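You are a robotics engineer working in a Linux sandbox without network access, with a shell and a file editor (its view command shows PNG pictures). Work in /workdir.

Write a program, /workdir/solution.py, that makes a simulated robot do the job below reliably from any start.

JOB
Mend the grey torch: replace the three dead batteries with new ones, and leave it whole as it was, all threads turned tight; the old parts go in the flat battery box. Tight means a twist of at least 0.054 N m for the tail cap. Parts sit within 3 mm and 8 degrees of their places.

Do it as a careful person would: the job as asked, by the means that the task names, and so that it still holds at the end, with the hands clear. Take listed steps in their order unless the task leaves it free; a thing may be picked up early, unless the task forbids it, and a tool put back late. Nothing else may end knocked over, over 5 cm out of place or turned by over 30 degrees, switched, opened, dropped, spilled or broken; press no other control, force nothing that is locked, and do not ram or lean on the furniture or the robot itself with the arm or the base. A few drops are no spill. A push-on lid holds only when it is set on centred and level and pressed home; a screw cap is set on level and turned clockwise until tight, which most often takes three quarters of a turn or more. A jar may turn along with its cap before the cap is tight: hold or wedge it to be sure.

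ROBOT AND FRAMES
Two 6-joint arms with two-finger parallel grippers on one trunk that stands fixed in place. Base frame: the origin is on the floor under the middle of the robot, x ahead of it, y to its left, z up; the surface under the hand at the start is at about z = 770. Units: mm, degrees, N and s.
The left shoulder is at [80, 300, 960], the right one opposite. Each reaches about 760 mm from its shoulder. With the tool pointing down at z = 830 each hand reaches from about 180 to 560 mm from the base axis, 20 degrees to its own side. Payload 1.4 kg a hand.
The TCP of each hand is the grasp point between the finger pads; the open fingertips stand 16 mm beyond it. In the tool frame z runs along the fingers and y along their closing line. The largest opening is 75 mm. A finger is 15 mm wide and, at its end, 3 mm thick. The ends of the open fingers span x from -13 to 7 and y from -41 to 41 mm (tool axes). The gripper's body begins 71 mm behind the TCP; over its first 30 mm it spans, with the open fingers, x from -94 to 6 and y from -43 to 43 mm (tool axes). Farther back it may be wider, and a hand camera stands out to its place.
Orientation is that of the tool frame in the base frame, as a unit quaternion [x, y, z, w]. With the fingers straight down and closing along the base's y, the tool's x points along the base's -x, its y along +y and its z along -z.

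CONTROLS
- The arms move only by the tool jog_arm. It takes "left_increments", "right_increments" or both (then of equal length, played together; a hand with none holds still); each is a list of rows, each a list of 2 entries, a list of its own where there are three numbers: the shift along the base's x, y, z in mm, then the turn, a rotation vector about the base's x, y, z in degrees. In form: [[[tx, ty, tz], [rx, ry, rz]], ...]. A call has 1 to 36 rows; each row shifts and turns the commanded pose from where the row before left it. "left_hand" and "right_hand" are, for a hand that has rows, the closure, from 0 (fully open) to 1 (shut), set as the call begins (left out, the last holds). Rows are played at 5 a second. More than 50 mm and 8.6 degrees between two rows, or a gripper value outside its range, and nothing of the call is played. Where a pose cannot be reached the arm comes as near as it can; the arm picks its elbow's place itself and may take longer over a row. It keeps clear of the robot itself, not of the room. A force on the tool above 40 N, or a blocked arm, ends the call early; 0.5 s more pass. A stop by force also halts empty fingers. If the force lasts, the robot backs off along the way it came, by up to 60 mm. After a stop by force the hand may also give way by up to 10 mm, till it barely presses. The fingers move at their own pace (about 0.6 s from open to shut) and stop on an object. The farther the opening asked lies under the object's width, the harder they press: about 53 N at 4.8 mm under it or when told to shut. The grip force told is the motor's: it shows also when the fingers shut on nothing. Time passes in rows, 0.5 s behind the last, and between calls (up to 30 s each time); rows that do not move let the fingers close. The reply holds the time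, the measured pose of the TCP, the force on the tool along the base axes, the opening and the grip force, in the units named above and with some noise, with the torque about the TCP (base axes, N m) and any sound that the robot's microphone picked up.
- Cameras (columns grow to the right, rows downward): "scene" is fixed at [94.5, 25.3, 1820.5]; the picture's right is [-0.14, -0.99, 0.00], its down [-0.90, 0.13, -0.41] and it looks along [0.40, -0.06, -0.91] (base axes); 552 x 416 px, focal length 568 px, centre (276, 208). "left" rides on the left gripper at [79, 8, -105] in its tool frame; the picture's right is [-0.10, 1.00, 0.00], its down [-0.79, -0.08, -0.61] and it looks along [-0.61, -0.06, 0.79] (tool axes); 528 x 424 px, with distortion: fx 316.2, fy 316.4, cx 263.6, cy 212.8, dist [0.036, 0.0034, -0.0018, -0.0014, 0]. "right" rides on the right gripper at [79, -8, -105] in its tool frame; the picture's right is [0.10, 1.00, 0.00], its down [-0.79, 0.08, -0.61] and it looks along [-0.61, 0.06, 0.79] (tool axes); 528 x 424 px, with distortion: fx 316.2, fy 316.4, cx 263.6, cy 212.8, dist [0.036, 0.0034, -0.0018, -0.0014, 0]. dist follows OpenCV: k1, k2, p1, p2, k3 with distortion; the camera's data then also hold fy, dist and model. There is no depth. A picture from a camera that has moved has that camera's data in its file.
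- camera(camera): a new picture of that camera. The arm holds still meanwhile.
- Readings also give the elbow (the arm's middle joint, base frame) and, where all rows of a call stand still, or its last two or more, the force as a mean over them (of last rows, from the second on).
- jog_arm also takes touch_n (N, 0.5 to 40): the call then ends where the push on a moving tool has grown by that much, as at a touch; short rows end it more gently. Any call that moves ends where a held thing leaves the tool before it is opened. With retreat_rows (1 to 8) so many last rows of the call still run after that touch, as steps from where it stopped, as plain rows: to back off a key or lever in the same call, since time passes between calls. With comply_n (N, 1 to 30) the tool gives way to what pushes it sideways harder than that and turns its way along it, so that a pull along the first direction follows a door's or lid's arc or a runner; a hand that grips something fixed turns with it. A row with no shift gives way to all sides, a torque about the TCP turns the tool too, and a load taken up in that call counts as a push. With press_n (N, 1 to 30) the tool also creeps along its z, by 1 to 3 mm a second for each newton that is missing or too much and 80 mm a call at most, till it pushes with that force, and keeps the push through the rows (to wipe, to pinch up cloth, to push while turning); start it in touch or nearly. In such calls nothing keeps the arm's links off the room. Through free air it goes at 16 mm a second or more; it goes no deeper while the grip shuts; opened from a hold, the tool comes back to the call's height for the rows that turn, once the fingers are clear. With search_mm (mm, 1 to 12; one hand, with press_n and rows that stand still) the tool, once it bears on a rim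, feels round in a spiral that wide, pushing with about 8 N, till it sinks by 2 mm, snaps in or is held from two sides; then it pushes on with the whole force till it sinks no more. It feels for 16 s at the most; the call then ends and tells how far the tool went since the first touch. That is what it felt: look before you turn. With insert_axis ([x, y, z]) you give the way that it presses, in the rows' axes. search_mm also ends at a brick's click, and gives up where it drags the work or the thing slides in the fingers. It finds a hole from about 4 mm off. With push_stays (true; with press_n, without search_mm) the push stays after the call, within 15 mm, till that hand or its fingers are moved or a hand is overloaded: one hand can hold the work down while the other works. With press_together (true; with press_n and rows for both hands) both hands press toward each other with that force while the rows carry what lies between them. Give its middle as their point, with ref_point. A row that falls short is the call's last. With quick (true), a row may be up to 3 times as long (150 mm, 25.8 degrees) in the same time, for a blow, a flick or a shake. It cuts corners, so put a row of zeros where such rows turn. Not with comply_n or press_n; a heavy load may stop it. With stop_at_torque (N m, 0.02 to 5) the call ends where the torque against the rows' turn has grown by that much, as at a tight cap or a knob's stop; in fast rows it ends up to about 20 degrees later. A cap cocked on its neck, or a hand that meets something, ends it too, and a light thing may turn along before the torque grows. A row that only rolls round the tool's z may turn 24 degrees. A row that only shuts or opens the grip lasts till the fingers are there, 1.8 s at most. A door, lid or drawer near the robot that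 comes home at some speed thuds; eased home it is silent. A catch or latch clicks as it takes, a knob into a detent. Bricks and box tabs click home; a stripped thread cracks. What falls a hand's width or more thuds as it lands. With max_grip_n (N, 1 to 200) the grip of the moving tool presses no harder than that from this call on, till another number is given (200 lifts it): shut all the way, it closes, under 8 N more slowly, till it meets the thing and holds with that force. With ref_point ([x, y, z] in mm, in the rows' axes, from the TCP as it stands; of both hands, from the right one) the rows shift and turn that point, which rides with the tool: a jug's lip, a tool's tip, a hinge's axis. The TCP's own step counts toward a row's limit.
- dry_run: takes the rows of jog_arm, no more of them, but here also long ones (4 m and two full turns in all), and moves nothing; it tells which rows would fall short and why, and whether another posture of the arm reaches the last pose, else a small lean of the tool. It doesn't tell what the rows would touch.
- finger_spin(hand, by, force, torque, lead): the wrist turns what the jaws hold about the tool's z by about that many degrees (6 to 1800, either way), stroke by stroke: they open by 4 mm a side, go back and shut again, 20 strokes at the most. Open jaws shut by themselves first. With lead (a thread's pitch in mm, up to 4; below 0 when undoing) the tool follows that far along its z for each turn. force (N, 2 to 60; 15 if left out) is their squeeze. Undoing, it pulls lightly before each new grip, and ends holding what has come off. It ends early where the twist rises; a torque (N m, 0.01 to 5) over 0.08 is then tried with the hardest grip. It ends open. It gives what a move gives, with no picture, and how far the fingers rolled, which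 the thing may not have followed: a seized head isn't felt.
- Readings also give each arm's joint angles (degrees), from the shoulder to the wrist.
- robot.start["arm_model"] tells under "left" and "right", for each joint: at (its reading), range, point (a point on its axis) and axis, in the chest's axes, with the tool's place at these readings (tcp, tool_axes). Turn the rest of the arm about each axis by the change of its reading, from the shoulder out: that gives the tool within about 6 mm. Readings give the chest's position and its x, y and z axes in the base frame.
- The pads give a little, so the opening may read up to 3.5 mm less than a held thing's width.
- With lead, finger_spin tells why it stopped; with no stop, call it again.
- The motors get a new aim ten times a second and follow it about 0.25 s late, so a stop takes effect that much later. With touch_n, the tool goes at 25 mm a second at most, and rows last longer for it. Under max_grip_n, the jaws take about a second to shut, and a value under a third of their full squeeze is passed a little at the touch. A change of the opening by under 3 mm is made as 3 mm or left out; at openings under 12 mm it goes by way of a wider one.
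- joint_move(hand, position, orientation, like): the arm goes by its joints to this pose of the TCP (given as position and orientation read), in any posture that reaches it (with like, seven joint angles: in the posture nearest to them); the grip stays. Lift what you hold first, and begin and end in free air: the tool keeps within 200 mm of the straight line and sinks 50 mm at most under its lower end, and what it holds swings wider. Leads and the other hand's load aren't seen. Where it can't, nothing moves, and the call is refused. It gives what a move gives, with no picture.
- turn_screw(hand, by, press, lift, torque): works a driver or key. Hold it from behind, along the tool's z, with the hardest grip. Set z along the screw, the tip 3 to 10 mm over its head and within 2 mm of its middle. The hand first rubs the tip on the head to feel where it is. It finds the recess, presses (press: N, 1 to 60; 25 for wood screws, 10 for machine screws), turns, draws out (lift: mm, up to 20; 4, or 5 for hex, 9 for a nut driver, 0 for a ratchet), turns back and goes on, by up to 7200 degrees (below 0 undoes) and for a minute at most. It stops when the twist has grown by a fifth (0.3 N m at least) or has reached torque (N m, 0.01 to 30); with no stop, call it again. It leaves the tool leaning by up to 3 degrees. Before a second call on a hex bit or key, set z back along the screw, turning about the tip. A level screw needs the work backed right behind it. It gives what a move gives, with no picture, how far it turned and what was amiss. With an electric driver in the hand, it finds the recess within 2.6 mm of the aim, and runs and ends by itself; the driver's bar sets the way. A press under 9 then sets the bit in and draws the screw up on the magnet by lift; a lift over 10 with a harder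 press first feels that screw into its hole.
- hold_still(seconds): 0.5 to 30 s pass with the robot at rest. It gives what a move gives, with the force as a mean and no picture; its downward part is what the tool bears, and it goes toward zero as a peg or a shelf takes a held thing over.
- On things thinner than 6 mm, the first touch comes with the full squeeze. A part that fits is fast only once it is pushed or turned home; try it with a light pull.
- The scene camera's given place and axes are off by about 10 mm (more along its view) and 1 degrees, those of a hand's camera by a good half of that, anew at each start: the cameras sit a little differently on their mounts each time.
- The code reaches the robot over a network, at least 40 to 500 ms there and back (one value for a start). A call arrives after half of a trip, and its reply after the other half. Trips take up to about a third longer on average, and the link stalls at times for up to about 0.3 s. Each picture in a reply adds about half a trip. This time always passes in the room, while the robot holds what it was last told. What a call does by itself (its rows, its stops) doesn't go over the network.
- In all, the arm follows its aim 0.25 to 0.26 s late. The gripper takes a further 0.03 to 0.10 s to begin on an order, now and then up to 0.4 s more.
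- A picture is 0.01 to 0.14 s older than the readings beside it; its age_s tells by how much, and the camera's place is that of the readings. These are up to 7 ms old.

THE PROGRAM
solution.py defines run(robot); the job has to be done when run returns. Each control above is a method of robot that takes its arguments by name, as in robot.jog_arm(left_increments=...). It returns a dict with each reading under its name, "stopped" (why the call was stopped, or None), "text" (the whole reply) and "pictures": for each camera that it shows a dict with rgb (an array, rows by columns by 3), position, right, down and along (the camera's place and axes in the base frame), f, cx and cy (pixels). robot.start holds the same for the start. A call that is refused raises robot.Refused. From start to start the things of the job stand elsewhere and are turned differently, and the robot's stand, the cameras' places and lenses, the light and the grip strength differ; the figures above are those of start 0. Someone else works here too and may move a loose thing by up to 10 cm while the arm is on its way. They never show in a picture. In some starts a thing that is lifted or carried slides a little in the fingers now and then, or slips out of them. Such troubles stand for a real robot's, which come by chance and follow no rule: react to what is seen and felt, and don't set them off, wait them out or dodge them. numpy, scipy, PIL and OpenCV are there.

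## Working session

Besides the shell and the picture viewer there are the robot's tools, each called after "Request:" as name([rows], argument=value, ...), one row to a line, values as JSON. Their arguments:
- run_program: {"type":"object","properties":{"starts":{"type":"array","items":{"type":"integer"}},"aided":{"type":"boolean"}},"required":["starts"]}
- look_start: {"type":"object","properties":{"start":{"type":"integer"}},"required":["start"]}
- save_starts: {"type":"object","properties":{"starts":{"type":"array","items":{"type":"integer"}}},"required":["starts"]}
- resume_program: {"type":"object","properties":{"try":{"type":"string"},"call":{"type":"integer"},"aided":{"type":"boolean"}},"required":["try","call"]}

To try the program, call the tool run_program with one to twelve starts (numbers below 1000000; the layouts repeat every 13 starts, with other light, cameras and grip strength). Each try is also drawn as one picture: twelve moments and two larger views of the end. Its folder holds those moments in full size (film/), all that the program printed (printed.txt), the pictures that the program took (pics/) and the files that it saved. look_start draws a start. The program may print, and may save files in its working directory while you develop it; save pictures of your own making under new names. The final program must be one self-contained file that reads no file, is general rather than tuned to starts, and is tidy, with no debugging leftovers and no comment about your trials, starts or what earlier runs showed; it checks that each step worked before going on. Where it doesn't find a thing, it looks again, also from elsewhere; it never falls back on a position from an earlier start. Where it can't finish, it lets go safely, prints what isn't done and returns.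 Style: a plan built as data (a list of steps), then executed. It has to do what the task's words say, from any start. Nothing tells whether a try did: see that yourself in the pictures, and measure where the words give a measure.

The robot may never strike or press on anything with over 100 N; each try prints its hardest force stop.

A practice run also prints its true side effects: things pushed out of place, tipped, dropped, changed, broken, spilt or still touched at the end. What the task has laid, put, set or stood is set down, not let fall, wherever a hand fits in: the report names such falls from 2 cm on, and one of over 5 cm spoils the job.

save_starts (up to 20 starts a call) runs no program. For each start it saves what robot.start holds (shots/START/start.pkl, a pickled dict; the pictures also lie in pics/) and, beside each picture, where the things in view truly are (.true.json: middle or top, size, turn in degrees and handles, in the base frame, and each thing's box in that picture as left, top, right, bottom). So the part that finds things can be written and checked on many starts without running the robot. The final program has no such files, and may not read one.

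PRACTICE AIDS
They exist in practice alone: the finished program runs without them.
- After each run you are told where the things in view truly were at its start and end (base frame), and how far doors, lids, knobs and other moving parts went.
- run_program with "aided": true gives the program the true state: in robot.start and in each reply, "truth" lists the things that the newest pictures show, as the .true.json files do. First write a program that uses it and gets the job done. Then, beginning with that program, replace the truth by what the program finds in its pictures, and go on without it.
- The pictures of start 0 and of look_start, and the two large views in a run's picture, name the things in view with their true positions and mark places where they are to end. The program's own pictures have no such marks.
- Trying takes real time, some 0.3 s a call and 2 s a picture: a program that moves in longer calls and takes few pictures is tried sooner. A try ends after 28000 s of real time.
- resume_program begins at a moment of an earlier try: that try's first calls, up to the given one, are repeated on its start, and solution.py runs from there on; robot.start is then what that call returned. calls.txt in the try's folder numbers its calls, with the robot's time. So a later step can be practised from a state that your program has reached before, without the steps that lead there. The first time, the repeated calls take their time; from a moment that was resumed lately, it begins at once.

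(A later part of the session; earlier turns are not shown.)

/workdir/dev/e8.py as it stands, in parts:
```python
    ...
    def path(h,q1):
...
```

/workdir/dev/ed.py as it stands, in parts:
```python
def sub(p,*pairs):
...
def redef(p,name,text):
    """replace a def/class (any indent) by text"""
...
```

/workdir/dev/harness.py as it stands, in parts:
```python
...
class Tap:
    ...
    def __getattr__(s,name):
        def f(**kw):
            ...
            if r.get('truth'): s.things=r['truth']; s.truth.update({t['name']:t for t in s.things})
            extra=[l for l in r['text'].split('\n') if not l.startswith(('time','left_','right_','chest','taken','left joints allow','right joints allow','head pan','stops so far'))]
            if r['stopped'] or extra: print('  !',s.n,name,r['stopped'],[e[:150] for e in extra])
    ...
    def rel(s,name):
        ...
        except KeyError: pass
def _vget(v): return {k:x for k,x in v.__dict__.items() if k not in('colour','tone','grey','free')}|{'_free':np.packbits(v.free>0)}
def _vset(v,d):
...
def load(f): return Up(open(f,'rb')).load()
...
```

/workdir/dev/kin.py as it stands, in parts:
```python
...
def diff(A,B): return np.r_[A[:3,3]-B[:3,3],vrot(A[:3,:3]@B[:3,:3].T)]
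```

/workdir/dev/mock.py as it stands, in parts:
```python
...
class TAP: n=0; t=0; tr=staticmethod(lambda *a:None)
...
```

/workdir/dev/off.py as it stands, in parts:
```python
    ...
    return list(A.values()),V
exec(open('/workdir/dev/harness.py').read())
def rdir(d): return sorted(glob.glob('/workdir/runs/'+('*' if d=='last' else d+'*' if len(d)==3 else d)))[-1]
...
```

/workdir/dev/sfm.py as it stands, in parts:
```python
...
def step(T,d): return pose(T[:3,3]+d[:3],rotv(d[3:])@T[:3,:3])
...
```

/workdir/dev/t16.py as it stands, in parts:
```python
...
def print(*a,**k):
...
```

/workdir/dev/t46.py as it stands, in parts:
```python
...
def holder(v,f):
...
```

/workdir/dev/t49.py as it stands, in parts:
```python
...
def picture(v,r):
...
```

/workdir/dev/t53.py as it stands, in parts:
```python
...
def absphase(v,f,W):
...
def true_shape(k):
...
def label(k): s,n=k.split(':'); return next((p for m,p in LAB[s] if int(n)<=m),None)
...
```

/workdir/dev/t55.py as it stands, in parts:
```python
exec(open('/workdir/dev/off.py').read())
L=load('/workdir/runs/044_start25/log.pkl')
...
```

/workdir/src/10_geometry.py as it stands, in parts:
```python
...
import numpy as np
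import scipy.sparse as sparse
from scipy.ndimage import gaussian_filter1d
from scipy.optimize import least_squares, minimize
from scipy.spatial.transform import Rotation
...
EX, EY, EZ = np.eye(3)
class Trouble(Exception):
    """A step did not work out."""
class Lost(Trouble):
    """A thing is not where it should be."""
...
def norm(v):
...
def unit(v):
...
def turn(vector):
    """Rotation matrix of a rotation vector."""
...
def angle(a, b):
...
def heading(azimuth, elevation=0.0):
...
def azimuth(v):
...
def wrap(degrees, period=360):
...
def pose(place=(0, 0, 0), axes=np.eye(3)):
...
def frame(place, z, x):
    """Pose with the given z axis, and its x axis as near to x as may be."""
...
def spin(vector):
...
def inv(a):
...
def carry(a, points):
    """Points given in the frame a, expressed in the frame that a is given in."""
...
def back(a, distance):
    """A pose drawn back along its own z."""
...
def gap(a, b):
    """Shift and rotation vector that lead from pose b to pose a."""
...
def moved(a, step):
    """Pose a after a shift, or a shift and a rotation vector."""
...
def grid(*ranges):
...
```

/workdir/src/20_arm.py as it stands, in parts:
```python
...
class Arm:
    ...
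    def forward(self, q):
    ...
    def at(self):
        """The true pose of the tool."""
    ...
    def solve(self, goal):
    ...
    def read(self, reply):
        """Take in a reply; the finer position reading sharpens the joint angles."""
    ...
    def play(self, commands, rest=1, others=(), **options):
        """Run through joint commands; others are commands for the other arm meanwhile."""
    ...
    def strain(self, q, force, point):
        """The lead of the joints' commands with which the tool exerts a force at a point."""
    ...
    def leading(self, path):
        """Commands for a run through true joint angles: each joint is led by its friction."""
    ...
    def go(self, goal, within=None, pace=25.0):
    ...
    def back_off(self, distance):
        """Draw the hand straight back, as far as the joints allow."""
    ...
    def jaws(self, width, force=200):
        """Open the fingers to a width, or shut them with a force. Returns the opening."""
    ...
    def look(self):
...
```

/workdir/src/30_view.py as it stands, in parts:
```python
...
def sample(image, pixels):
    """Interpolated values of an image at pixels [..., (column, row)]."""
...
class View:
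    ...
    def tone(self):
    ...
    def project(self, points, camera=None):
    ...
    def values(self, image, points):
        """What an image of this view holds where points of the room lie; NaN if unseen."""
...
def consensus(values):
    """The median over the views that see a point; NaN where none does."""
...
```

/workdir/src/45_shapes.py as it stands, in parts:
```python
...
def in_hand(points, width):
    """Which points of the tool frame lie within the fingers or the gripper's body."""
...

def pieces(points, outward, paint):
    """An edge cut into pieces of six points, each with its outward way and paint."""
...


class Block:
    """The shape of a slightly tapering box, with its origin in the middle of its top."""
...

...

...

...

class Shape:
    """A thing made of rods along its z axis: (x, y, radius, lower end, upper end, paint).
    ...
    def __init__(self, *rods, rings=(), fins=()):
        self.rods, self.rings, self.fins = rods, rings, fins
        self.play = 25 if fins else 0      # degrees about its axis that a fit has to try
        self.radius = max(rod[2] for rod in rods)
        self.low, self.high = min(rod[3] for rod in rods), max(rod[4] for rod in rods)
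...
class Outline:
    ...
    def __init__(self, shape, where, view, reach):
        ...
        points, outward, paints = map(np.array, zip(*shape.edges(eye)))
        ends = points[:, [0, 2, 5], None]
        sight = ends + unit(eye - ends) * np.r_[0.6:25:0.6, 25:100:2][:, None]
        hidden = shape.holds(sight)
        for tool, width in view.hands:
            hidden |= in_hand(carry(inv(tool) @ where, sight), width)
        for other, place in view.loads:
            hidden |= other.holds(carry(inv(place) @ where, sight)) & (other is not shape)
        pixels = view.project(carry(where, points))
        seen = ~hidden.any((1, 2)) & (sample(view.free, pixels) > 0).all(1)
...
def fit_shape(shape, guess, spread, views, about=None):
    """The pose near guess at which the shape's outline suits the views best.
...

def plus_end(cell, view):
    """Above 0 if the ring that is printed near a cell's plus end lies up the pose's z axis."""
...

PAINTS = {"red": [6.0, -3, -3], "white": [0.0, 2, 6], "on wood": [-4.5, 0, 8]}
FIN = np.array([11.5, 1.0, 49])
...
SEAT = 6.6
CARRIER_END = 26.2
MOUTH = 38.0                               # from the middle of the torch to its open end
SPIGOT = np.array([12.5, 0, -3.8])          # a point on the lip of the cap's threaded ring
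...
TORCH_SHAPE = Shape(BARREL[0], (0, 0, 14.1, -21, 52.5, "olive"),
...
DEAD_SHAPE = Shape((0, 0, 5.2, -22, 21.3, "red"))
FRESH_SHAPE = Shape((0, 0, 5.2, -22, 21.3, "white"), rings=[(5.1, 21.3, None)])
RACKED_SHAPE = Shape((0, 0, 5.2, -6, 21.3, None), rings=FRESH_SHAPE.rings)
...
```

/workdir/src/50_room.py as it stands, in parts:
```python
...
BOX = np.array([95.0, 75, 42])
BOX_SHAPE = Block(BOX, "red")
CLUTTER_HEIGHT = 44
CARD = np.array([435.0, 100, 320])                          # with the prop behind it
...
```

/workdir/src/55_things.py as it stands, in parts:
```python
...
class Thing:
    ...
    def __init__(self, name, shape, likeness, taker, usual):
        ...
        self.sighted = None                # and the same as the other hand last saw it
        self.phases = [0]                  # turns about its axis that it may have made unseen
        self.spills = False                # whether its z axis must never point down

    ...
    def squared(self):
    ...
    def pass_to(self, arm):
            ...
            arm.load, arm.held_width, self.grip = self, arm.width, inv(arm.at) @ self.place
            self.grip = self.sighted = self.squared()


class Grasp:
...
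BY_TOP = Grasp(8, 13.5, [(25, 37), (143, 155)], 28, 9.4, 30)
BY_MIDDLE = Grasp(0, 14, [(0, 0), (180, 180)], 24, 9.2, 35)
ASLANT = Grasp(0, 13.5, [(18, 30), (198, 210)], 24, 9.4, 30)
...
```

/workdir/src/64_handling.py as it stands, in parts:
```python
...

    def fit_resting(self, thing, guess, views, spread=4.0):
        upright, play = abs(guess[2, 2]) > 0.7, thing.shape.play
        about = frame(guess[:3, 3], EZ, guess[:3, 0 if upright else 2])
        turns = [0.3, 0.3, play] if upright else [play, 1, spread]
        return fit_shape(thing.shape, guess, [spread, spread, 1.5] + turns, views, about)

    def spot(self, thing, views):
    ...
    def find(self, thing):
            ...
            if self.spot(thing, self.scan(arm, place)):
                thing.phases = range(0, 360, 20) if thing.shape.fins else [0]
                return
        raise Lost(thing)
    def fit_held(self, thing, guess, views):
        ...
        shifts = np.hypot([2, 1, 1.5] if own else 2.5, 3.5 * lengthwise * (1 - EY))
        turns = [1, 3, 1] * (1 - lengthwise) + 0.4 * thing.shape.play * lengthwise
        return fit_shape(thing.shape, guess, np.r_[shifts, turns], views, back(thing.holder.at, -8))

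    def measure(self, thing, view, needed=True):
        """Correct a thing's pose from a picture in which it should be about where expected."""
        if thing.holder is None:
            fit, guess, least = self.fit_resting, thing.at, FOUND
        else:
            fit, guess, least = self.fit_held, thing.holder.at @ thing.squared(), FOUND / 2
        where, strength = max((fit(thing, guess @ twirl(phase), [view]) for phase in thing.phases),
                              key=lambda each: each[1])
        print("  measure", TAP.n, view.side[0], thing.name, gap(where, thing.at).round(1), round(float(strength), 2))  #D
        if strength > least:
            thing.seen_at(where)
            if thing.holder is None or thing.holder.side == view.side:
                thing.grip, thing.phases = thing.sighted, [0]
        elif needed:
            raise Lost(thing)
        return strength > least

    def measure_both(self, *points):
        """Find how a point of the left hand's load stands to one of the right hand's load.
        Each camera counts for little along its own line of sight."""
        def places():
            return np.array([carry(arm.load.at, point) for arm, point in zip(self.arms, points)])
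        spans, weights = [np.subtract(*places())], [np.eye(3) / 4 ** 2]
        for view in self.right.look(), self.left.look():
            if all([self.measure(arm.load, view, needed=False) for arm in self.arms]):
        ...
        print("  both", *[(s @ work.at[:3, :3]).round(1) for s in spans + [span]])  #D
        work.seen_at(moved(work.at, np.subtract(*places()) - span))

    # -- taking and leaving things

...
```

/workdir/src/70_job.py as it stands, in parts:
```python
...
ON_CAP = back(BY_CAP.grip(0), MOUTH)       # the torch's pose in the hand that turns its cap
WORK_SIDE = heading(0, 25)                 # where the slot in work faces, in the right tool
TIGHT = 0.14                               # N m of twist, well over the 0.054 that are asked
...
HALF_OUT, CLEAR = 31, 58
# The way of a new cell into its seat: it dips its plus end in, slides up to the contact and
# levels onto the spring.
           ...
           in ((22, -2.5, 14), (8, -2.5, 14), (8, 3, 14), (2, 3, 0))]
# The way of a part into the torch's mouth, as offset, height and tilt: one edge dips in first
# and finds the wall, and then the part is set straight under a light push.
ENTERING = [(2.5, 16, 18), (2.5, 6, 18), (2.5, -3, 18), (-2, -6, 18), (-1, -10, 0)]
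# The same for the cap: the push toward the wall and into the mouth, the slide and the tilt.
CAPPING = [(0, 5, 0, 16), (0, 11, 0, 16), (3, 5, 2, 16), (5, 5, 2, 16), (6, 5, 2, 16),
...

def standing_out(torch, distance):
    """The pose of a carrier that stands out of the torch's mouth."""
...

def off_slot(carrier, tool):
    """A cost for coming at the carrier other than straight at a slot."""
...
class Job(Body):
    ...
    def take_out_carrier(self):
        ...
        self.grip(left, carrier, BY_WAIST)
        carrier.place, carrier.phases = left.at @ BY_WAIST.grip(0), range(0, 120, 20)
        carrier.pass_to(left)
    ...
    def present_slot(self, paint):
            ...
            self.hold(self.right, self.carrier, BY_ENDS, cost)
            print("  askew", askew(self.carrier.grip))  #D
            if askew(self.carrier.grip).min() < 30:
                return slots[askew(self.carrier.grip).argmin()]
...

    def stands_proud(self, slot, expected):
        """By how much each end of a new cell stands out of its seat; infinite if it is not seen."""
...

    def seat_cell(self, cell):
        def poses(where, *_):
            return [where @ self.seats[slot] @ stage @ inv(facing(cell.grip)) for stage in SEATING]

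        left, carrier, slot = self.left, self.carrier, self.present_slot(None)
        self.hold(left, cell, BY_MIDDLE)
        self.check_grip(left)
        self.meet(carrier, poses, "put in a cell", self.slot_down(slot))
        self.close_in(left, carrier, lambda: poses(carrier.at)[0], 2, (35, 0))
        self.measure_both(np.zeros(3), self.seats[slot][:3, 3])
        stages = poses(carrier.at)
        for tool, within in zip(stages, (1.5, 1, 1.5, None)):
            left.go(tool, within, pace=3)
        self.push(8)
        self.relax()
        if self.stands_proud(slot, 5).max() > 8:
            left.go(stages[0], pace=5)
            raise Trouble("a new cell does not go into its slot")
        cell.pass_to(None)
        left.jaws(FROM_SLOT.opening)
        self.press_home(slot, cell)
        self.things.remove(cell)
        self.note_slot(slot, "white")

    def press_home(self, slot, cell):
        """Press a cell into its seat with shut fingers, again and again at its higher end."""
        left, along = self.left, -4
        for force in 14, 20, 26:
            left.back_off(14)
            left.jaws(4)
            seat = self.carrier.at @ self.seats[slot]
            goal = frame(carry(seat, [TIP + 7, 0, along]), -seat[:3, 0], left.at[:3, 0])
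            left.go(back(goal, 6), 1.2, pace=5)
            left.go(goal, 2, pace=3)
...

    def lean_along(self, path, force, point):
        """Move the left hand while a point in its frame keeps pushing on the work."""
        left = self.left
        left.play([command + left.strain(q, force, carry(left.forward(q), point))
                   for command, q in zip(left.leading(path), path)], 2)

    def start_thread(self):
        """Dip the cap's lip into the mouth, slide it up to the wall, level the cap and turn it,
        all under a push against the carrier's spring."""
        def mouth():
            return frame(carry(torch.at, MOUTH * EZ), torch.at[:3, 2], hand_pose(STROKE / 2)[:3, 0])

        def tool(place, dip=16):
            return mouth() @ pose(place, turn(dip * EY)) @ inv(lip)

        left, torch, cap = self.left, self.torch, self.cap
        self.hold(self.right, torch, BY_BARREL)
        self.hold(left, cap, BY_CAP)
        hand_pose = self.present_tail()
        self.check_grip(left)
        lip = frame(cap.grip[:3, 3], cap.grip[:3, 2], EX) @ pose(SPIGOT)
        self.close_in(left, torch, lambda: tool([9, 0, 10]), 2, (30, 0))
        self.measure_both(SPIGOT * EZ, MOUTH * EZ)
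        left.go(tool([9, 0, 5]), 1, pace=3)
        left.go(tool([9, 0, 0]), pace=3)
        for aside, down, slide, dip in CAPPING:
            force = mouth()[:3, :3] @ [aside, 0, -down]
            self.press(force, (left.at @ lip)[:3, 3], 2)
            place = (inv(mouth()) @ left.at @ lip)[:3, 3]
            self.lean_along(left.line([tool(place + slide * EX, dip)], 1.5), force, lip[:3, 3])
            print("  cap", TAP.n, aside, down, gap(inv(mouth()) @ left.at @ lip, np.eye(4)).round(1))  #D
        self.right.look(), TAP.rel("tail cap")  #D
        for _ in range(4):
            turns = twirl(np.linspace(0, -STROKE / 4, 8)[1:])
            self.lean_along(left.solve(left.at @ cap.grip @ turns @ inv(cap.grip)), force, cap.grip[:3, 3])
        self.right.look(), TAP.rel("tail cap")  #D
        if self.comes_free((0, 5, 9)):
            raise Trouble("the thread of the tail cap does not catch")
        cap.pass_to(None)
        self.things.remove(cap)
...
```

View /workdir/v/a.png

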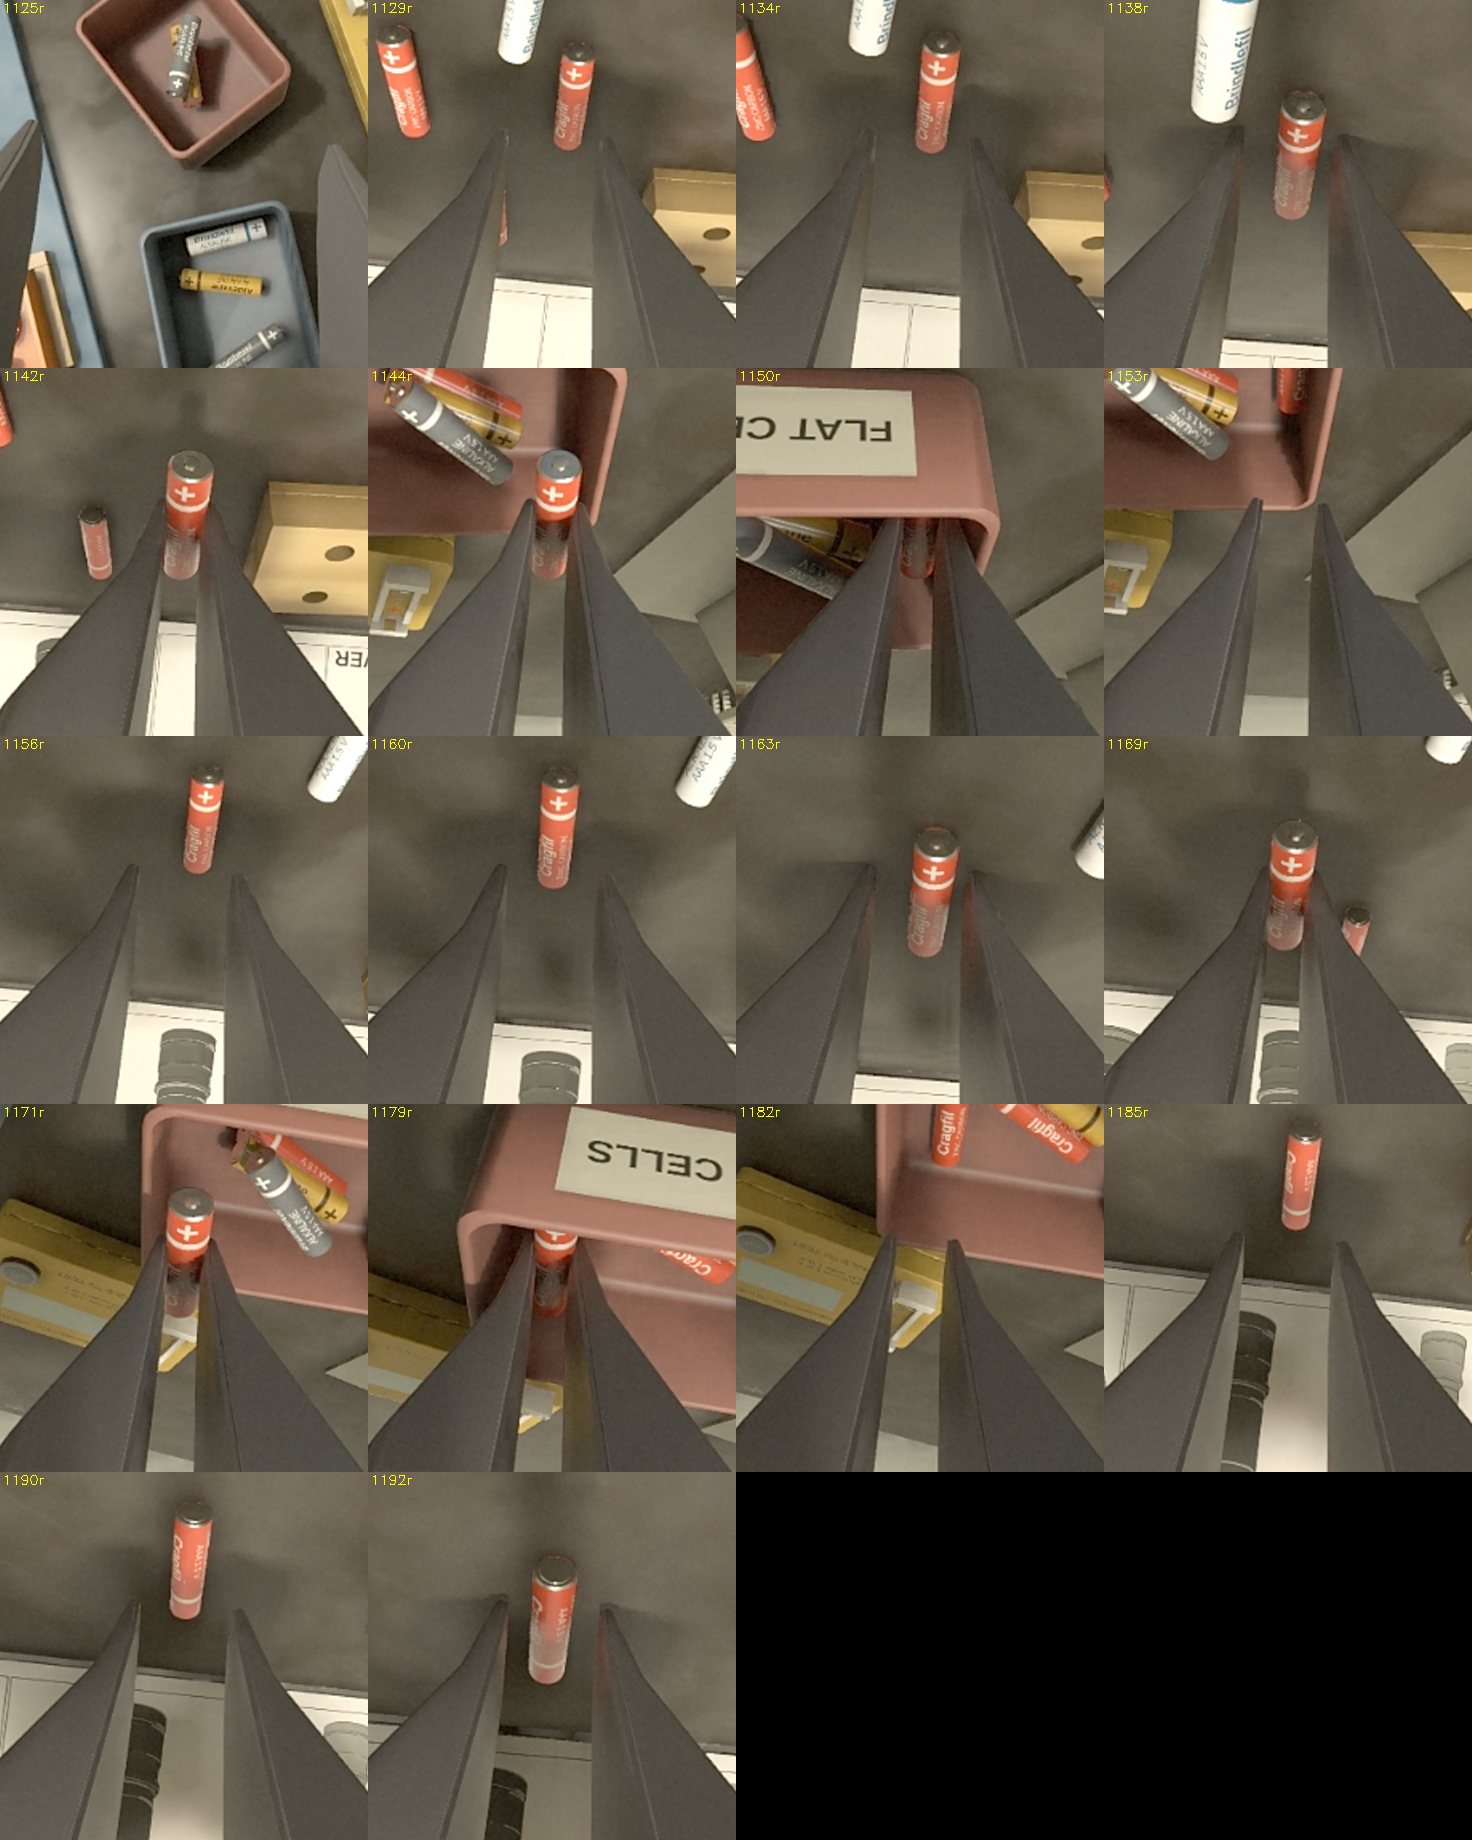

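```bash
cd /workdir; cp -r src src_044; grep -n "play\b\|phases" src/*.py | grep -v "\.play(" ; cat dev/ed.py; cat > /tmp/p1.py <<'E'
import sys; sys.path.insert(0,'/workdir/dev'); from ed import *
s=open('/workdir/src/45_shapes.py').read()
a=s.index('class Block:'); b=s.index('class Shape:')
s=s[:a]+'''class Tub:
    """The shape of an open, slightly tapering box, with its origin in the middle of its top.
    What lies in it is given as pairs of a pose and a shape."""

    def __init__(self, size, paint, contents):
        self.size, self.paint, self.contents = size, paint, contents

    def inset(self, points):
        """How far points lie within the outer faces of the walls."""
        return (self.size[:2] / 2 + 0.06 * points[..., 2:] - np.abs(points[..., :2])).min(-1)

    def holds(self, points):
        inside = (np.abs(self.inset(points) - 1.1) < 1) & (points[..., 2] < -0.1)
        for where, shape in self.contents:
            inside |= shape.holds(carry(inv(where), points))
        return inside

    def edges(self, eye):
        result = []
        for side, height in grid(range(0, 360, 90), [0, -self.size[2]]):
            ways = heading(side) + np.linspace(-0.75, 0.75, 48)[:, None] * heading(side + 90)
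            result += pieces(ways * (self.size / 2 + 0.06 * height) + height * EZ, heading(side),
                             self.paint)
        for where, shape in self.contents:
            result += [(carry(where, points), where[:3, :3] @ outward, paint)
                       for points, outward, paint in shape.edges(carry(inv(where), eye))]
        return result


'''+s[b:]
s=s.replace("        self.play = 25 if fins else 0      # degrees about its axis that a fit has to try\n","")
s=s.replace('''        ends = points[:, [0, 2, 5], None]
        sight = ends + unit(eye - ends) * np.r_[0.6:25:0.6, 25:100:2][:, None]
        hidden = shape.holds(sight)
        for tool, width in view.hands:
            hidden |= in_hand(carry(inv(tool) @ where, sight), width)
        for other, place in view.loads:
            hidden |= other.holds(carry(inv(place) @ where, sight)) & (other is not shape)
''','''        ends = points[:, [0, 2, 5], None]
        sight = ends + unit(eye - ends) * np.r_[0.6:25:0.6, 25:100:2][:, None]
        hidden = shape.holds(sight) | in_the_way(carry(where, sight), view, shape)
''')
s=s.replace('''def pieces(points''','''def in_the_way(points, view, shape):
    """Which points lay within the hands at the time of a view, or in loads other than shape."""
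    hidden = [in_hand(carry(inv(tool), points), width) for tool, width in view.hands]
    hidden += [other.holds(carry(inv(where), points)) for other, where in view.loads
               if other is not shape]
    return np.any(hidden, 0)


def pieces(points''')
a=s.index('def plus_end'); b=s.index('PAINTS =')
s=s[:a]+'''def plus_end(cell, view, facing=None):
    """Above 0 if the ring that is printed near a cell's plus end lies up the pose's z axis.
    facing is the azimuth of the side to be looked at, if not the one toward the camera."""
    if facing is None:
        facing = azimuth(carry(inv(cell), view.camera[:3, 3]))
    heights = np.outer([1, -1], np.arange(8, 15.5, 0.5))[..., None] + [-2.5, 0, 2.5]
    skin = 5.2 * heading(facing + np.arange(-36, 37, 6)) + heights[..., None, None] * EZ
    green = sample(view.tone[..., 1], view.project(carry(cell, skin)))
    steps = green[:, :, 1:2] - green[:, :, ::2]
    ring = np.percentile([steps.min(2), -steps.max(2)], 20, axis=-1).max((0, 2))
    print("  ring", ring)  #D
    return ring[0] - ring[1]


def cross_section(shape, turns, distance):
    """What an eye out on the x axis sees across the carrier, for each of its turns: 0 for
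    nothing, 1 to 3 for the fins, less a half for their rims, 4 for red and 5 for white."""
    parts = [(1.07 * (x + 1j * y), 4.8, 4 + (paint == "white"))
             for x, y, _, _, _, paint in shape.rods if paint]
    parts += [(out * np.exp(1j * np.radians(fin)), 0.55, number - 0.5 * (out == 11))
              for number, fin in enumerate(shape.fins, 1) for out in np.arange(0.5, 11.1, 0.5)]
    centres, radii, labels = map(np.array, zip(*parts))
    rays = np.exp(1j * np.arctan2(np.arange(-14, 14.1, 0.25), -distance))
    seen = (centres * np.exp(1j * np.radians(turns))[:, None, None] - distance) / rays[:, None]
    chords = radii ** 2 - seen.imag ** 2
    depths = np.where(chords > 0, seen.real - np.sqrt(np.abs(chords)), np.inf)
    return np.where(np.isfinite(depths.min(-1)), labels[depths.argmin(-1)], 0)


def stripes(shape, where, view):
    """The tones along the y axis of a pose, each taken over a stretch of its z axis."""
    points = carry(where, grid([0], np.arange(-20, 20.1, 0.25), np.linspace(-17, 17, 24)))
    sight = points + unit(view.camera[:3, 3] - points) * np.r_[2:25, 25:100:3][:, None, None]
    tones = view.values(view.tone - view.ground, points)
    tones[in_the_way(sight, view, shape).any(0)] = np.nan
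    tones = tones.reshape(-1, 24, 3).swapaxes(0, 1)
    return np.where(np.isfinite(tones).sum(0) < 4, np.nan, consensus(tones))


def match_stripes(labels, tones):
    """How likely the tones are for each cross section and each shift of it, as logarithms."""
    def change(values):
        return np.diff(np.float64(values), axis=1, append=0)

    cell, fin, outer = labels > 3, (labels > 0) & (labels < 4), np.abs(change(labels > 0))
    at_side = cv2.dilate(outer, np.ones((1, 7))) > 0
    crease = fin & (change(fin) == 0) & (change(np.ceil(labels)) != 0)
    (red, green, blue), step = tones.T, np.roll(tones, -3, 0) - np.roll(tones, 2, 0)
    rise, edge = np.arcsinh(step[:, 0] / 0.25), np.arcsinh(norm(step) / 0.15)
    line = np.arcsinh((np.roll(blue, 4) + np.roll(blue, -4) - 2 * blue) / 0.3)
    redness, light = np.clip((red - green) / 0.6, 0, 1), np.clip(blue, -1, 1.5)
    shade = np.clip(red - np.percentile(np.nan_to_num(red[32:-32], nan=-2), 92), -2, 0.2)
    clues = [(change(cell) * ~at_side, 1.28 * rise),
             (np.abs(change(cell)) * ~at_side, 0 * red - 1.29),
             (change(cell) * at_side, 0.48 * rise),
             (change(labels == 4), 0.41 * np.arcsinh(step @ [5, -5, 0])),
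             (outer, 1.83 * edge),
             (crease, 0.55 * edge - 0.8),
             (labels == 4, 0.21 * redness + 0.052 * shade - 0.137),
             (labels == 5, 0.042 * shade),
             (fin, 0.036 * edge - 0.083 * redness - 0.053 * light - 0.061),
             ((labels % 1 > 0) & ~at_side, -0.185 * line)]
    return sum(where @ sliding_window_view(np.nan_to_num(worth), labels.shape[1]).T
               for where, worth in clues)


def fit_turn(shape, guess, doubt, view):
    """By how much the carrier is turned about its axis from a guess that has some doubt.
    Returns that turn, the doubt that is left, and the shift across the line of sight."""
    square = frame(guess[:3, 3], guess[:3, 2], view.camera[:3, 3] - guess[:3, 3])
    tones = max((stripes(shape, square @ spin(slope * EX), view) for slope in range(-6, 7, 2)),
                key=lambda tones: np.nansum((tones[5:] - tones[:-5]) ** 2))
    turns, shifts = np.arange(-180, 180, 3), np.arange(-6, 6.1, 0.25)
    labels = cross_section(shape, turns + azimuth((inv(square) @ guess)[:3, 0]),
                           carry(inv(square), view.camera[:3, 3])[0])
    odds = match_stripes(labels, tones) - ((shifts / 2.5) ** 2 + (turns[:, None] / doubt) ** 2) / 2
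    odds = np.exp(odds - odds.max())
    turns = wrap(turns - turns[odds.sum(1).argmax()]) + turns[odds.sum(1).argmax()]
    turned = np.average(turns, weights=odds.sum(1) ** 2)
    return (turned, np.sqrt(np.average((turns - turned) ** 2, weights=odds.sum(1))),
            np.average(shifts, weights=odds.sum(0) ** 2) * square[:3, 1])


'''+s[b:]
s=s.replace('rings=[(5.1, 21.3, None)])','rings=[(5.1, 21.3, None), (5.2, 11.8, "line")])')
open('/workdir/src/45_shapes.py','w').write(s)
sub('10','import scipy.sparse as sparse\n','import scipy.sparse as sparse\nfrom numpy.lib.stride_tricks import sliding_window_view\n')
sub('50','BOX_SHAPE = Block(BOX, "red")\n','''HEAP = [frame(height * EZ, heading(yaw), EZ)                 # flat cells that lie in it already
        for height, yaw in ((-33.5, -30), (-23, -27), (-12.5, -50))]
BOX_SHAPE = Tub(BOX, "red", [(where, Shape((0, 0, 5.2, -21.7, 21.7, None))) for where in HEAP])
''')
sub('55','        self.phases = [0]                  # turns about its axis that it may have made unseen\n','        self.doubt = 360                   # how far it may be turned about its axis unseen\n',
 '            self.grip = self.sighted = self.squared()\n','            self.grip = self.sighted = self.squared()\n        self.doubt = np.hypot(self.doubt, 12)\n')
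redef('64','fit_resting','''    def fit_resting(self, thing, guess, views, spread=4.0):
        upright = abs(guess[2, 2]) > 0.7
        about = frame(guess[:3, 3], EZ, guess[:3, 0 if upright else 2])
        turns = [0.3, 0.3, 0] if upright else [0, 1, spread]
        return fit_shape(thing.shape, guess, [spread, spread, 1.5] + turns, views, about)
''')
sub('64','                thing.phases = range(0, 360, 20) if thing.shape.fins else [0]\n','                thing.doubt = 360\n',
 ' * (1 - lengthwise) + 0.4 * thing.shape.play * lengthwise',' * (1 - lengthwise)')
redef('64','measure','''    def measure(self, thing, view, needed=True):
        """Correct a thing's pose from a picture in which it should be about where expected."""
        if thing.holder is None:
            fit, guess, least = self.fit_resting, thing.at, FOUND
        else:
            fit, guess, least = self.fit_held, thing.holder.at @ thing.squared(), FOUND / 2
        turned, doubt, shift = 0, 0, np.zeros(3)
        if thing.shape.fins:
            turned, doubt, shift = fit_turn(thing.shape, guess, np.hypot(thing.doubt, 5), view)
        where, strength = fit(thing, moved(guess, shift) @ twirl(turned), [view])
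        print("  measure", TAP.n, view.side[0], thing.name, gap(where, thing.at).round(1), round(float(strength), 2), *([f"turn {turned:.0f}+-{doubt:.0f} err", TAP.phase(where)] if doubt else []))  #D
        if strength > least:
            thing.seen_at(where)
            thing.doubt = doubt
            if thing.holder is not None:
                own = thing.holder.side == view.side
                thing.grip = thing.sighted if own else thing.grip @ twirl(turned)
        elif needed:
            raise Lost(thing)
        return strength > least
''')
sub('70','carrier.place, carrier.phases = left.at @ BY_WAIST.grip(0), range(0, 120, 20)','carrier.place = left.at @ BY_WAIST.grip(0)')
E
python3 /tmp/p1.py
```

```text
src/20_arm.py:180:    def play(self, commands, rest=1, others=(), **options):
src/45_shapes.py:20:    play = 5
src/45_shapes.py:45:        self.play = 25 if fins else 0      # degrees about its axis that a fit has to try
src/55_things.py:16:        self.phases = [0]                  # turns about its axis that it may have made unseen
src/64_handling.py:31:        upright, play = abs(guess[2, 2]) > 0.7, thing.shape.play
src/64_handling.py:33:        turns = [0.3, 0.3, play] if upright else [play, 1, spread]
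src/64_handling.py:66:                thing.phases = range(0, 360, 20) if thing.shape.fins else [0]
src/64_handling.py:74:        turns = [1, 3, 1] * (1 - lengthwise) + 0.4 * thing.shape.play * lengthwise
src/64_handling.py:83:        where, strength = max((fit(thing, guess @ twirl(phase), [view]) for phase in thing.phases),
src/64_handling.py:89:                thing.grip, thing.phases = thing.sighted, [0]
src/70_job.py:164:        carrier.place, carrier.phases = left.at @ BY_WAIST.grip(0), range(0, 120, 20)
def sub(p,*pairs):
    import glob
    p=glob.glob('/workdir/src/'+p+'*')[0] if '/' not in p else p
    s=open(p).read()
    for a,b in zip(pairs[::2],pairs[1::2]):
        assert s.count(a)==1,(p,a,s.count(a)); s=s.replace(a,b)
    open(p,'w').write(s)
def redef(p,name,text):
    """replace a def/class (any indent) by text"""
    import glob,re
    p=glob.glob('/workdir/src/'+p+'*')[0]; L=open(p).read().split('\n')
    i=[k for k,l in enumerate(L) if re.match(r' *(def|class) '+name+r'\b',l)]; assert len(i)==1,(name,i); i=i[0]
    ind=len(L[i])-len(L[i].lstrip()); j=i+1
    while j<len(L) and (not L[j].strip() or len(L[j])-len(L[j].lstrip())>ind): j+=1
    while not L[j-1].strip(): j-=1
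    L[i:j+(0 if text else 1)]=text.strip('\n').split('\n') if text else []; open(p,'w').write('\n'.join(L))
```

```bash
cd /workdir; cat > /tmp/p2.py <<'E'
import sys; sys.path.insert(0,'/workdir/dev'); from ed import *
sub('45','''    turns = wrap(turns - turns[odds.sum(1).argmax()]) + turns[odds.sum(1).argmax()]
    turned = np.average(turns, weights=odds.sum(1) ** 2)
    return (turned, np.sqrt(np.average((turns - turned) ** 2, weights=odds.sum(1))),
            np.average(shifts, weights=odds.sum(0) ** 2) * square[:3, 1])
''','''    best = odds.sum(1).argmax()
    doubt = np.sqrt(np.average(wrap(turns - turns[best], 120) ** 2, weights=odds.sum(1)))
    return turns[best], doubt, shifts[odds[best].argmax()] * square[:3, 1]
''','np.arange(-180, 180, 3)','np.arange(-180, 180, 2.5)')
sub('/workdir/dev/harness.py','def _vget(v)','''    def phase(s,where): return true_phase(s.things,where)
def true_phase(things,where):
    c=[t['centre'] for t in things if t['name']=='battery carrier']
    if not c: return None
    v=[(np.subtract(t['centre'],c[0]),t['name']) for t in things if 'centre' in t]
    v=[x@where[:3,:3] for x,n in v if n.endswith('battery') and norm(x)<8.3 or n.endswith('contact spring') and norm(x)<30]
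    return round(float(np.degrees(np.angle(np.exp(3j*np.radians(azimuth(np.array(v)))).sum()))/3)) if v else None
def _vget(v)''',"'head pan','stops so far'","'head pan','stops so far'")
E
python3 /tmp/p2.py; cat dev/replay.py; cat > dev/t56.py <<'E'
__name__='x'; exec(open('/workdir/dev/t53.py').read())
E=[];t=time.time()
for k,(v,f) in list(C.items())[::2]:
    if holder(v,f) is None or label(k) is None: continue
    v.loads=[(o,p) for o,p in v.loads if not o.fins]
    l0=absphase(v,f,f[1]); sgn=np.sign(wrap(absphase(v,f,f[1]@twirl(5))-l0,120)); g=f[1]@twirl(sgn*wrap(label(k)-l0,120)+np.random.normal()*12)
    tu,d,sh=fit_turn(true_shape(k),g,15,v); e=wrap(absphase(v,f,g@twirl(tu))-label(k),120); E.append((e,d))
    if abs(e)>10: print(k,v.side,round(e),round(d))
print(np.sqrt(np.mean(np.square(E),0)),len(E),(time.time()-t)/len(E))
E
python3 dev/t56.py
```

```text
# replay.py rundir : run that try's own solution against its recorded replies
import sys,os,glob,json,pickle,cv2
d=os.path.abspath(sys.argv[1]); src=open(d+'/solution.py').read()
src=src.replace("shortfall(gaps(arm.inverse(tool)), 45, 60)","shortfall(np.concatenate([gaps(p) for p in np.array_split(arm.inverse(tool),20)]), 45, 60)").replace("dump(VIEWS,'views.pkl');","flush(0);")
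log=pickle.load(open(d+'/log.pkl','rb')); fs=sorted(glob.glob(d+'/pics/*.png'),key=lambda f:int(f.split('/')[-1].split('_')[0]))
def pic(f): p=json.load(open(f[:-3]+'json')); p['rgb']=cv2.imread(f)[:,:,::-1].copy(); return p
s=d.split('start')[-1]
class R:
    start=pickle.load(open(f'/workdir/shots/{s}/start.pkl','rb')); k=0; p=3
    def __getattr__(s,name):
        def f(**kw):
            n,nm,kw0,r=log[s.k]; s.k+=1; assert nm==name,('diverged',n); r=dict(r)
            if nm=='camera': r['pictures']={kw['camera']:pic(fs[s.p])}; s.p+=1
            return r
        return f
os.makedirs(d+'/re',exist_ok=True); os.chdir(d+'/re'); os.system('rm -f *')
G={'__name__':'sol'}; exec(src,G); r=R(); G['run'](r); print(s,'replayed',r.k,'of',len(log))
18:370 right -20 15
20:431 right -37 24
23:375 left 11 5
23:379 left 10 8
[6.77 7.75] 60 0.10773126284281413
```

```bash
cd /workdir; cat > /tmp/p3.py <<'E'
import sys; sys.path.insert(0,'/workdir/dev'); from ed import *
s=open('/workdir/src/70_job.py').read()
a=s.index('# The way of a new cell'); b=s.index('# The way of a part')
s=s[:a]+s[b:]
a=s.index('# The same for the cap'); b=s.index('def standing_out')
s=s[:a]+'''# The same by feel, for the cap and for a cell's plus end. Each stage gives the push toward the
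# wall and inward, how far behind the leading edge it bears, the slide and the tilt.
CAPPING = [(0, 5, 0, 0, 16), (0, 11, 0, 0, 16), (3, 5, 0, 2, 16), (5, 5, 0, 2, 16),
           (6, 5, 0, 2, 16), (3, 6, 0, 0, 10), (3, 6, 0, 0, 5), (2, 6, 0, 0, 0), (0, 6, 0, 0, 0)]
SEATING = [(0, 4, 0, 0, 20), (3, 5, 0, 2, 20), (5, 5, 0, 2, 20), (7, 5, 0, 2, 20),
           (4, 7, 0, 0, 13), (3, 8, 5, 0, 7), (1, 18, 22, 0, 4), (0, 27, 26, 0, 0)]


'''+s[b:]
open('/workdir/src/70_job.py','w').write(s)
sub('70','heading(0, 25) ','heading(0, 22) ')
sub('70','''            print("  askew", askew(self.carrier.grip))  #D
            if askew(self.carrier.grip).min() < 30:''','''            self.check_grip(self.right)
            print("  askew", askew(self.carrier.grip))  #D
            if askew(self.carrier.grip).min() < (21 if paint else 30):''')
redef('70','lean_along','')
redef('70','stands_proud','''    def lean_along(self, path, force, point):
        """Move the left hand while a point in its frame keeps pushing on the work."""
        left = self.left
        left.play([command + left.strain(q, force, carry(left.forward(q), point))
                   for command, q in zip(left.leading(path), path)], 2)

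    def feel_in(self, site, edge, stages):
        """Work an edge of the left hand's load, a pose in its tool, into a site, a pose on the
        right hand's load. Their z axes point outward, and their x axes to the wall."""
        left, work = self.left, self.right.load
        for aside, inward, behind, slide, dip in stages:
            force, point = (work.at @ site)[:3, :3] @ [aside, 0, -inward], carry(edge, -behind * EX)
            self.press(force, carry(left.at, point), 2)
            place = (inv(work.at @ site) @ left.at @ edge)[:3, 3] + slide * EX
            goal = dipped(work.at @ site, place, dip) @ inv(edge)
            self.lean_along(left.line([goal], 1.5), force, point)
            print("  feel", TAP.n, aside, inward, gap(inv(work.at @ site) @ left.at @ edge, np.eye(4)).round(1), norm(left.force).round(), norm(self.right.force).round())  #D
            if stages is SEATING and inward != 5 or aside == 7: self.right.look()  #D

    def stands_proud(self, slot, expected):
        """By how much each end of a new cell stands out of its seat; infinite if it is not seen."""
        view = self.right.look()
        self.measure(self.carrier, view)
        seat = self.carrier.at @ self.seats[slot]
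        where, _ = fit_shape(FRESH_SHAPE, seat @ pose([expected, 0, SPRUNG]),
                             [3, 0.5, 1.5, 0.5, 6, 0], [view], seat)
        print("  proud", TAP.n, carry(inv(seat) @ where, [-20 * EZ, 20 * EZ]).ravel().round(1), round(_, 2), [t["now"] for t in TAP.things if "contact spring" in t["name"]])  #D
        side = azimuth(carry(inv(where), view.camera[:3, 3])) * 0.7
        if plus_end(where, view, side) < 0.08:
            return np.full(2, np.inf)
        return carry(inv(seat) @ where, [-20 * EZ, 20 * EZ])[:, 0]
''')
redef('70','seat_cell','''    def seat_cell(self, cell):
        """Dip a cell's plus end into the slot, slide it up to the contact, and press the other
        end down the spring. The fingers let go only when the spring holds it."""
        def poses(where, *_):
            return [dipped(where @ site, place, dip) @ inv(facing(cell.grip) @ PLUS_FACE)
                    for place, dip in (([-5, 0, 12], 20), ([-5, 0, 3], 20), ([0, 0, 0], 0))]

        left, carrier, slot = self.left, self.carrier, self.present_slot(None)
        site = back(self.seats[slot], -SPRUNG) @ PLUS_FACE
        self.hold(left, cell, BY_MIDDLE)
        self.check_grip(left)
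        self.meet(carrier, poses, "put in a cell", self.slot_down(slot))
        self.close_in(left, carrier, lambda: poses(carrier.at)[0], 2, (35, 0))
        if plus_end(cell.at, self.measure_both(PLUS_FACE[:3, 3], site[:3, 3])) < -0.2:
            cell.grip = cell.sighted = cell.grip @ END_OVER_END
            self.put_down(left)
            raise Trouble("a new cell lay the other way round")
        for tool, within in zip(poses(carrier.at), (1.2, 0.8)):
            left.go(tool, within, pace=3)
        self.right.look(), left.look()  #D
        for stages in SEATING, [(4, 10, 0, 0, 8), (0, 32, 26, 0, 0)]:
            self.feel_in(site, facing(cell.grip) @ PLUS_FACE, stages)
            self.relax()
            if self.stands_proud(slot, 2).max() < 3:
                break
        else:
            self.comes_free((5, 10, 16))
            raise Trouble("a new cell does not go into its slot")
        cell.pass_to(None)
        self.things.remove(cell)
        self.note_slot(slot, "white")
        self.press_home(slot)
''')
redef('70','press_home','''    def press_home(self, slot):
        """Let go of a cell in its slot, and press on it with the shut fingers."""
        left, right, along = self.left, self.right, 0
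        above = back(inv(right.at) @ left.at, 9)
        left.jaws(FROM_SLOT.opening)
        left.back_off(14)
        left.jaws(4)
        for force in 18, 24, 30:
            goal = moved(right.at @ above, along * (self.carrier.at @ self.seats[slot])[:3, 2])
            left.go(back(goal, 3), 0.8, pace=4)
            left.look()  #D
            for share in 0.2, 0.5, 1:
                self.push(share * force)
            self.right.look()  #D
            self.relax()
            left.back_off(16)
            minus, plus = self.stands_proud(slot, 0)
            if max(minus, plus) < 1.5:
                return
            along = 14 if plus > minus else -5
''')
redef('70','start_thread','''    def start_thread(self):
        """Dip the cap's lip into the mouth, slide it up to the wall, level the cap and turn it,
        all under a push against the carrier's spring."""
        def tool(height):
            return dipped(mouth(), [9, 0, height], 16) @ inv(lip)

        def mouth():
            return frame(carry(torch.at, MOUTH * EZ), torch.at[:3, 2], hand_pose(STROKE / 2)[:3, 0])

        left, torch, cap = self.left, self.torch, self.cap
        self.hold(self.right, torch, BY_BARREL)
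        self.hold(left, cap, BY_CAP)
        hand_pose = self.present_tail()
        self.check_grip(left)
        lip = frame(cap.grip[:3, 3], cap.grip[:3, 2], EX) @ pose(SPIGOT)
        self.close_in(left, torch, lambda: tool(10), 2, (30, 0))
        self.measure_both(SPIGOT * EZ, MOUTH * EZ)
        left.go(tool(5), 1, pace=3)
        left.go(tool(0), pace=3)
        self.feel_in(inv(torch.at) @ mouth(), lip, CAPPING)
        self.right.look(), TAP.rel("tail cap")  #D
        for _ in range(4):
            turns = twirl(np.linspace(0, -STROKE / 4, 8)[1:])
            self.lean_along(left.solve(left.at @ cap.grip @ turns @ inv(cap.grip)),
                            -6 * torch.at[:3, 2], cap.grip[:3, 3])
        self.right.look(), TAP.rel("tail cap")  #D
        if self.comes_free((0, 5, 9)):
            raise Trouble("the thread of the tail cap does not catch")
        cap.pass_to(None)
        self.things.remove(cap)
        torch.shape, torch.spills = TORCH_SHAPE, False
        self.let_go(left)
''')
sub('70','def off_slot(','''def dipped(site, place, dip):
    """A pose near a site, with its x axis tilted inward."""
    return site @ pose(place, turn(dip * EY))


def off_slot(''')
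sub('45','CARRIER_END = 26.2\n','''SPRUNG = 1.7                               # by how much its spring shifts a cell toward plus
PLUS_FACE = frame(21.3 * EZ, EX, EZ)       # on a cell
CARRIER_END = 26.2
''')
sub('55','BY_MIDDLE = Grasp(0, 14, [(0, 0), (180, 180)], 24, 9.2, 35)','BY_MIDDLE = Grasp(-7, 14, [(0, 0), (180, 180)], 24, 9, 50)')
sub('64','''        Each camera counts for little along its own line of sight."""''','''        Each camera counts for little along its own line of sight. Returns the last picture."""''',
'for view in self.right.look(), self.left.look():','for view in self.left.look(), self.right.look():',
'''np.subtract(*places()) - span))
''','''np.subtract(*places()) - span))
        return view
''')
E
python3 /tmp/p3.py; cat dev/t16.py; cat dev/mock.py
```

```text
exec(open('/workdir/dev/mock.py').read())
def _grip(s,a,t,g): a.jaws(g.width); t.grasp=g
Body.grip=_grip
Job.sunk=lambda *a:20
Job.stands_proud=lambda *a:np.zeros(2)
Job.measure_both=lambda s,*a:[a.look() for a in s.arms]
TAP.rel=TAP.tr
def _free(s,f):
    for _ in f: s.relax()
    if f[0]==0: return False
    s.left.go(back(s.left.at,40)); return True
Job.comes_free=_free
def _tight(s):
    for p in s.strokes(-1): s.left.follow(p); s.let_go(s.left); return 500
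Job.turn_tight=_tight
Room.find_box=lambda *a:True
_p=print
def print(*a,**k):
    if V_ or 'TROUBLE' in str(a[0]) or ':' in str(a[0]) or str(a[0]).startswith(('---','    ')): _p(*a,**k)
V_=os.environ.get('V')
for s in map(int,sys.argv[1:]):
    j=layout(s); j.torch.shape=TORCH_SHAPE; j.cap.shape=CAP_SHAPE; [setattr(d,'shape',DEAD_SHAPE) for d in j.dead]; t=time.time(); j.torch_place=j.torch.place=pose(np.array([p for n,p in j.T if n=='torch'][0])-[3,0,2.5]); j.things=[j.torch]+j.fresh; print('---',s,j.room.edge)
    j.room.box[:2,3]=np.array([p for n,p in j.T if n=='flat battery box'][0][:2])-[3,0]
    for c,p in zip(j.fresh,sorted([p for n,p in j.T if n=='new white battery'],key=lambda p:p[1])): c.place=pose(np.array(p)-[3,0,2.5]); c.shape=RACKED_SHAPE
    for st in make_plan(j)[2:]:
        if not carry_out(j,*st): _p('FAILED'); break
        if st[0]=='take out the carrier': j.carrier.sighted=j.carrier.grip=j.carrier.grip@twirl(s*60+30)
        print(st[0],round(TAP.t))
    _p(round(time.time()-t,1),round(TAP.t),TAP.n,TAP.pics,'torch off',gap(j.torch.at,j.torch_place)[:3].round())
# kinematic mock: planning only
exec(open('/workdir/dev/off.py').read())
import builtins
class TAP: n=0; t=0; tr=staticmethod(lambda *a:None)
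def mark(t=''): pass
def _play(a,commands,rest=1,others=(),**o):
    n=0
    for x,cs in((a,commands),(a.other,others)):
        n=max(n,len(x.rows(cs)))
        for c in cs: b=x.band(c); x.q=np.clip(x.q,c-b,c+b)
    TAP.n+=1; TAP.t+=(n+rest)*.2+.9
Arm.play=_play
def _look(a): TAP.n+=1; TAP.pics+=1; a.camera=np.eye(4); return a
def plus_end(*a): return np.random.randn()
def show(*a): pass
Arm.look=_look
def _jaws(a,w,force=200): TAP.n+=1; TAP.t+=2; a.width=w; return w
Arm.jaws=_jaws
Arm.strain=lambda *a,**k:np.zeros(6)
def fit_shape(shape,guess,*a,**k): return guess,1.
def layout(s):
    f=f'/workdir/dev/lay{s}.pkl'
    if not os.path.exists(f):
        j=state(f'014_start{s}',72); j.T={(t['name'],tuple(t.get('centre',t.get('top')))) for v in j.survey for t in v.truth}; j.map_room(); j.survey=[]; dump(j,f)
    TAP.n=TAP.t=TAP.pics=0; return refresh(load(f))
```

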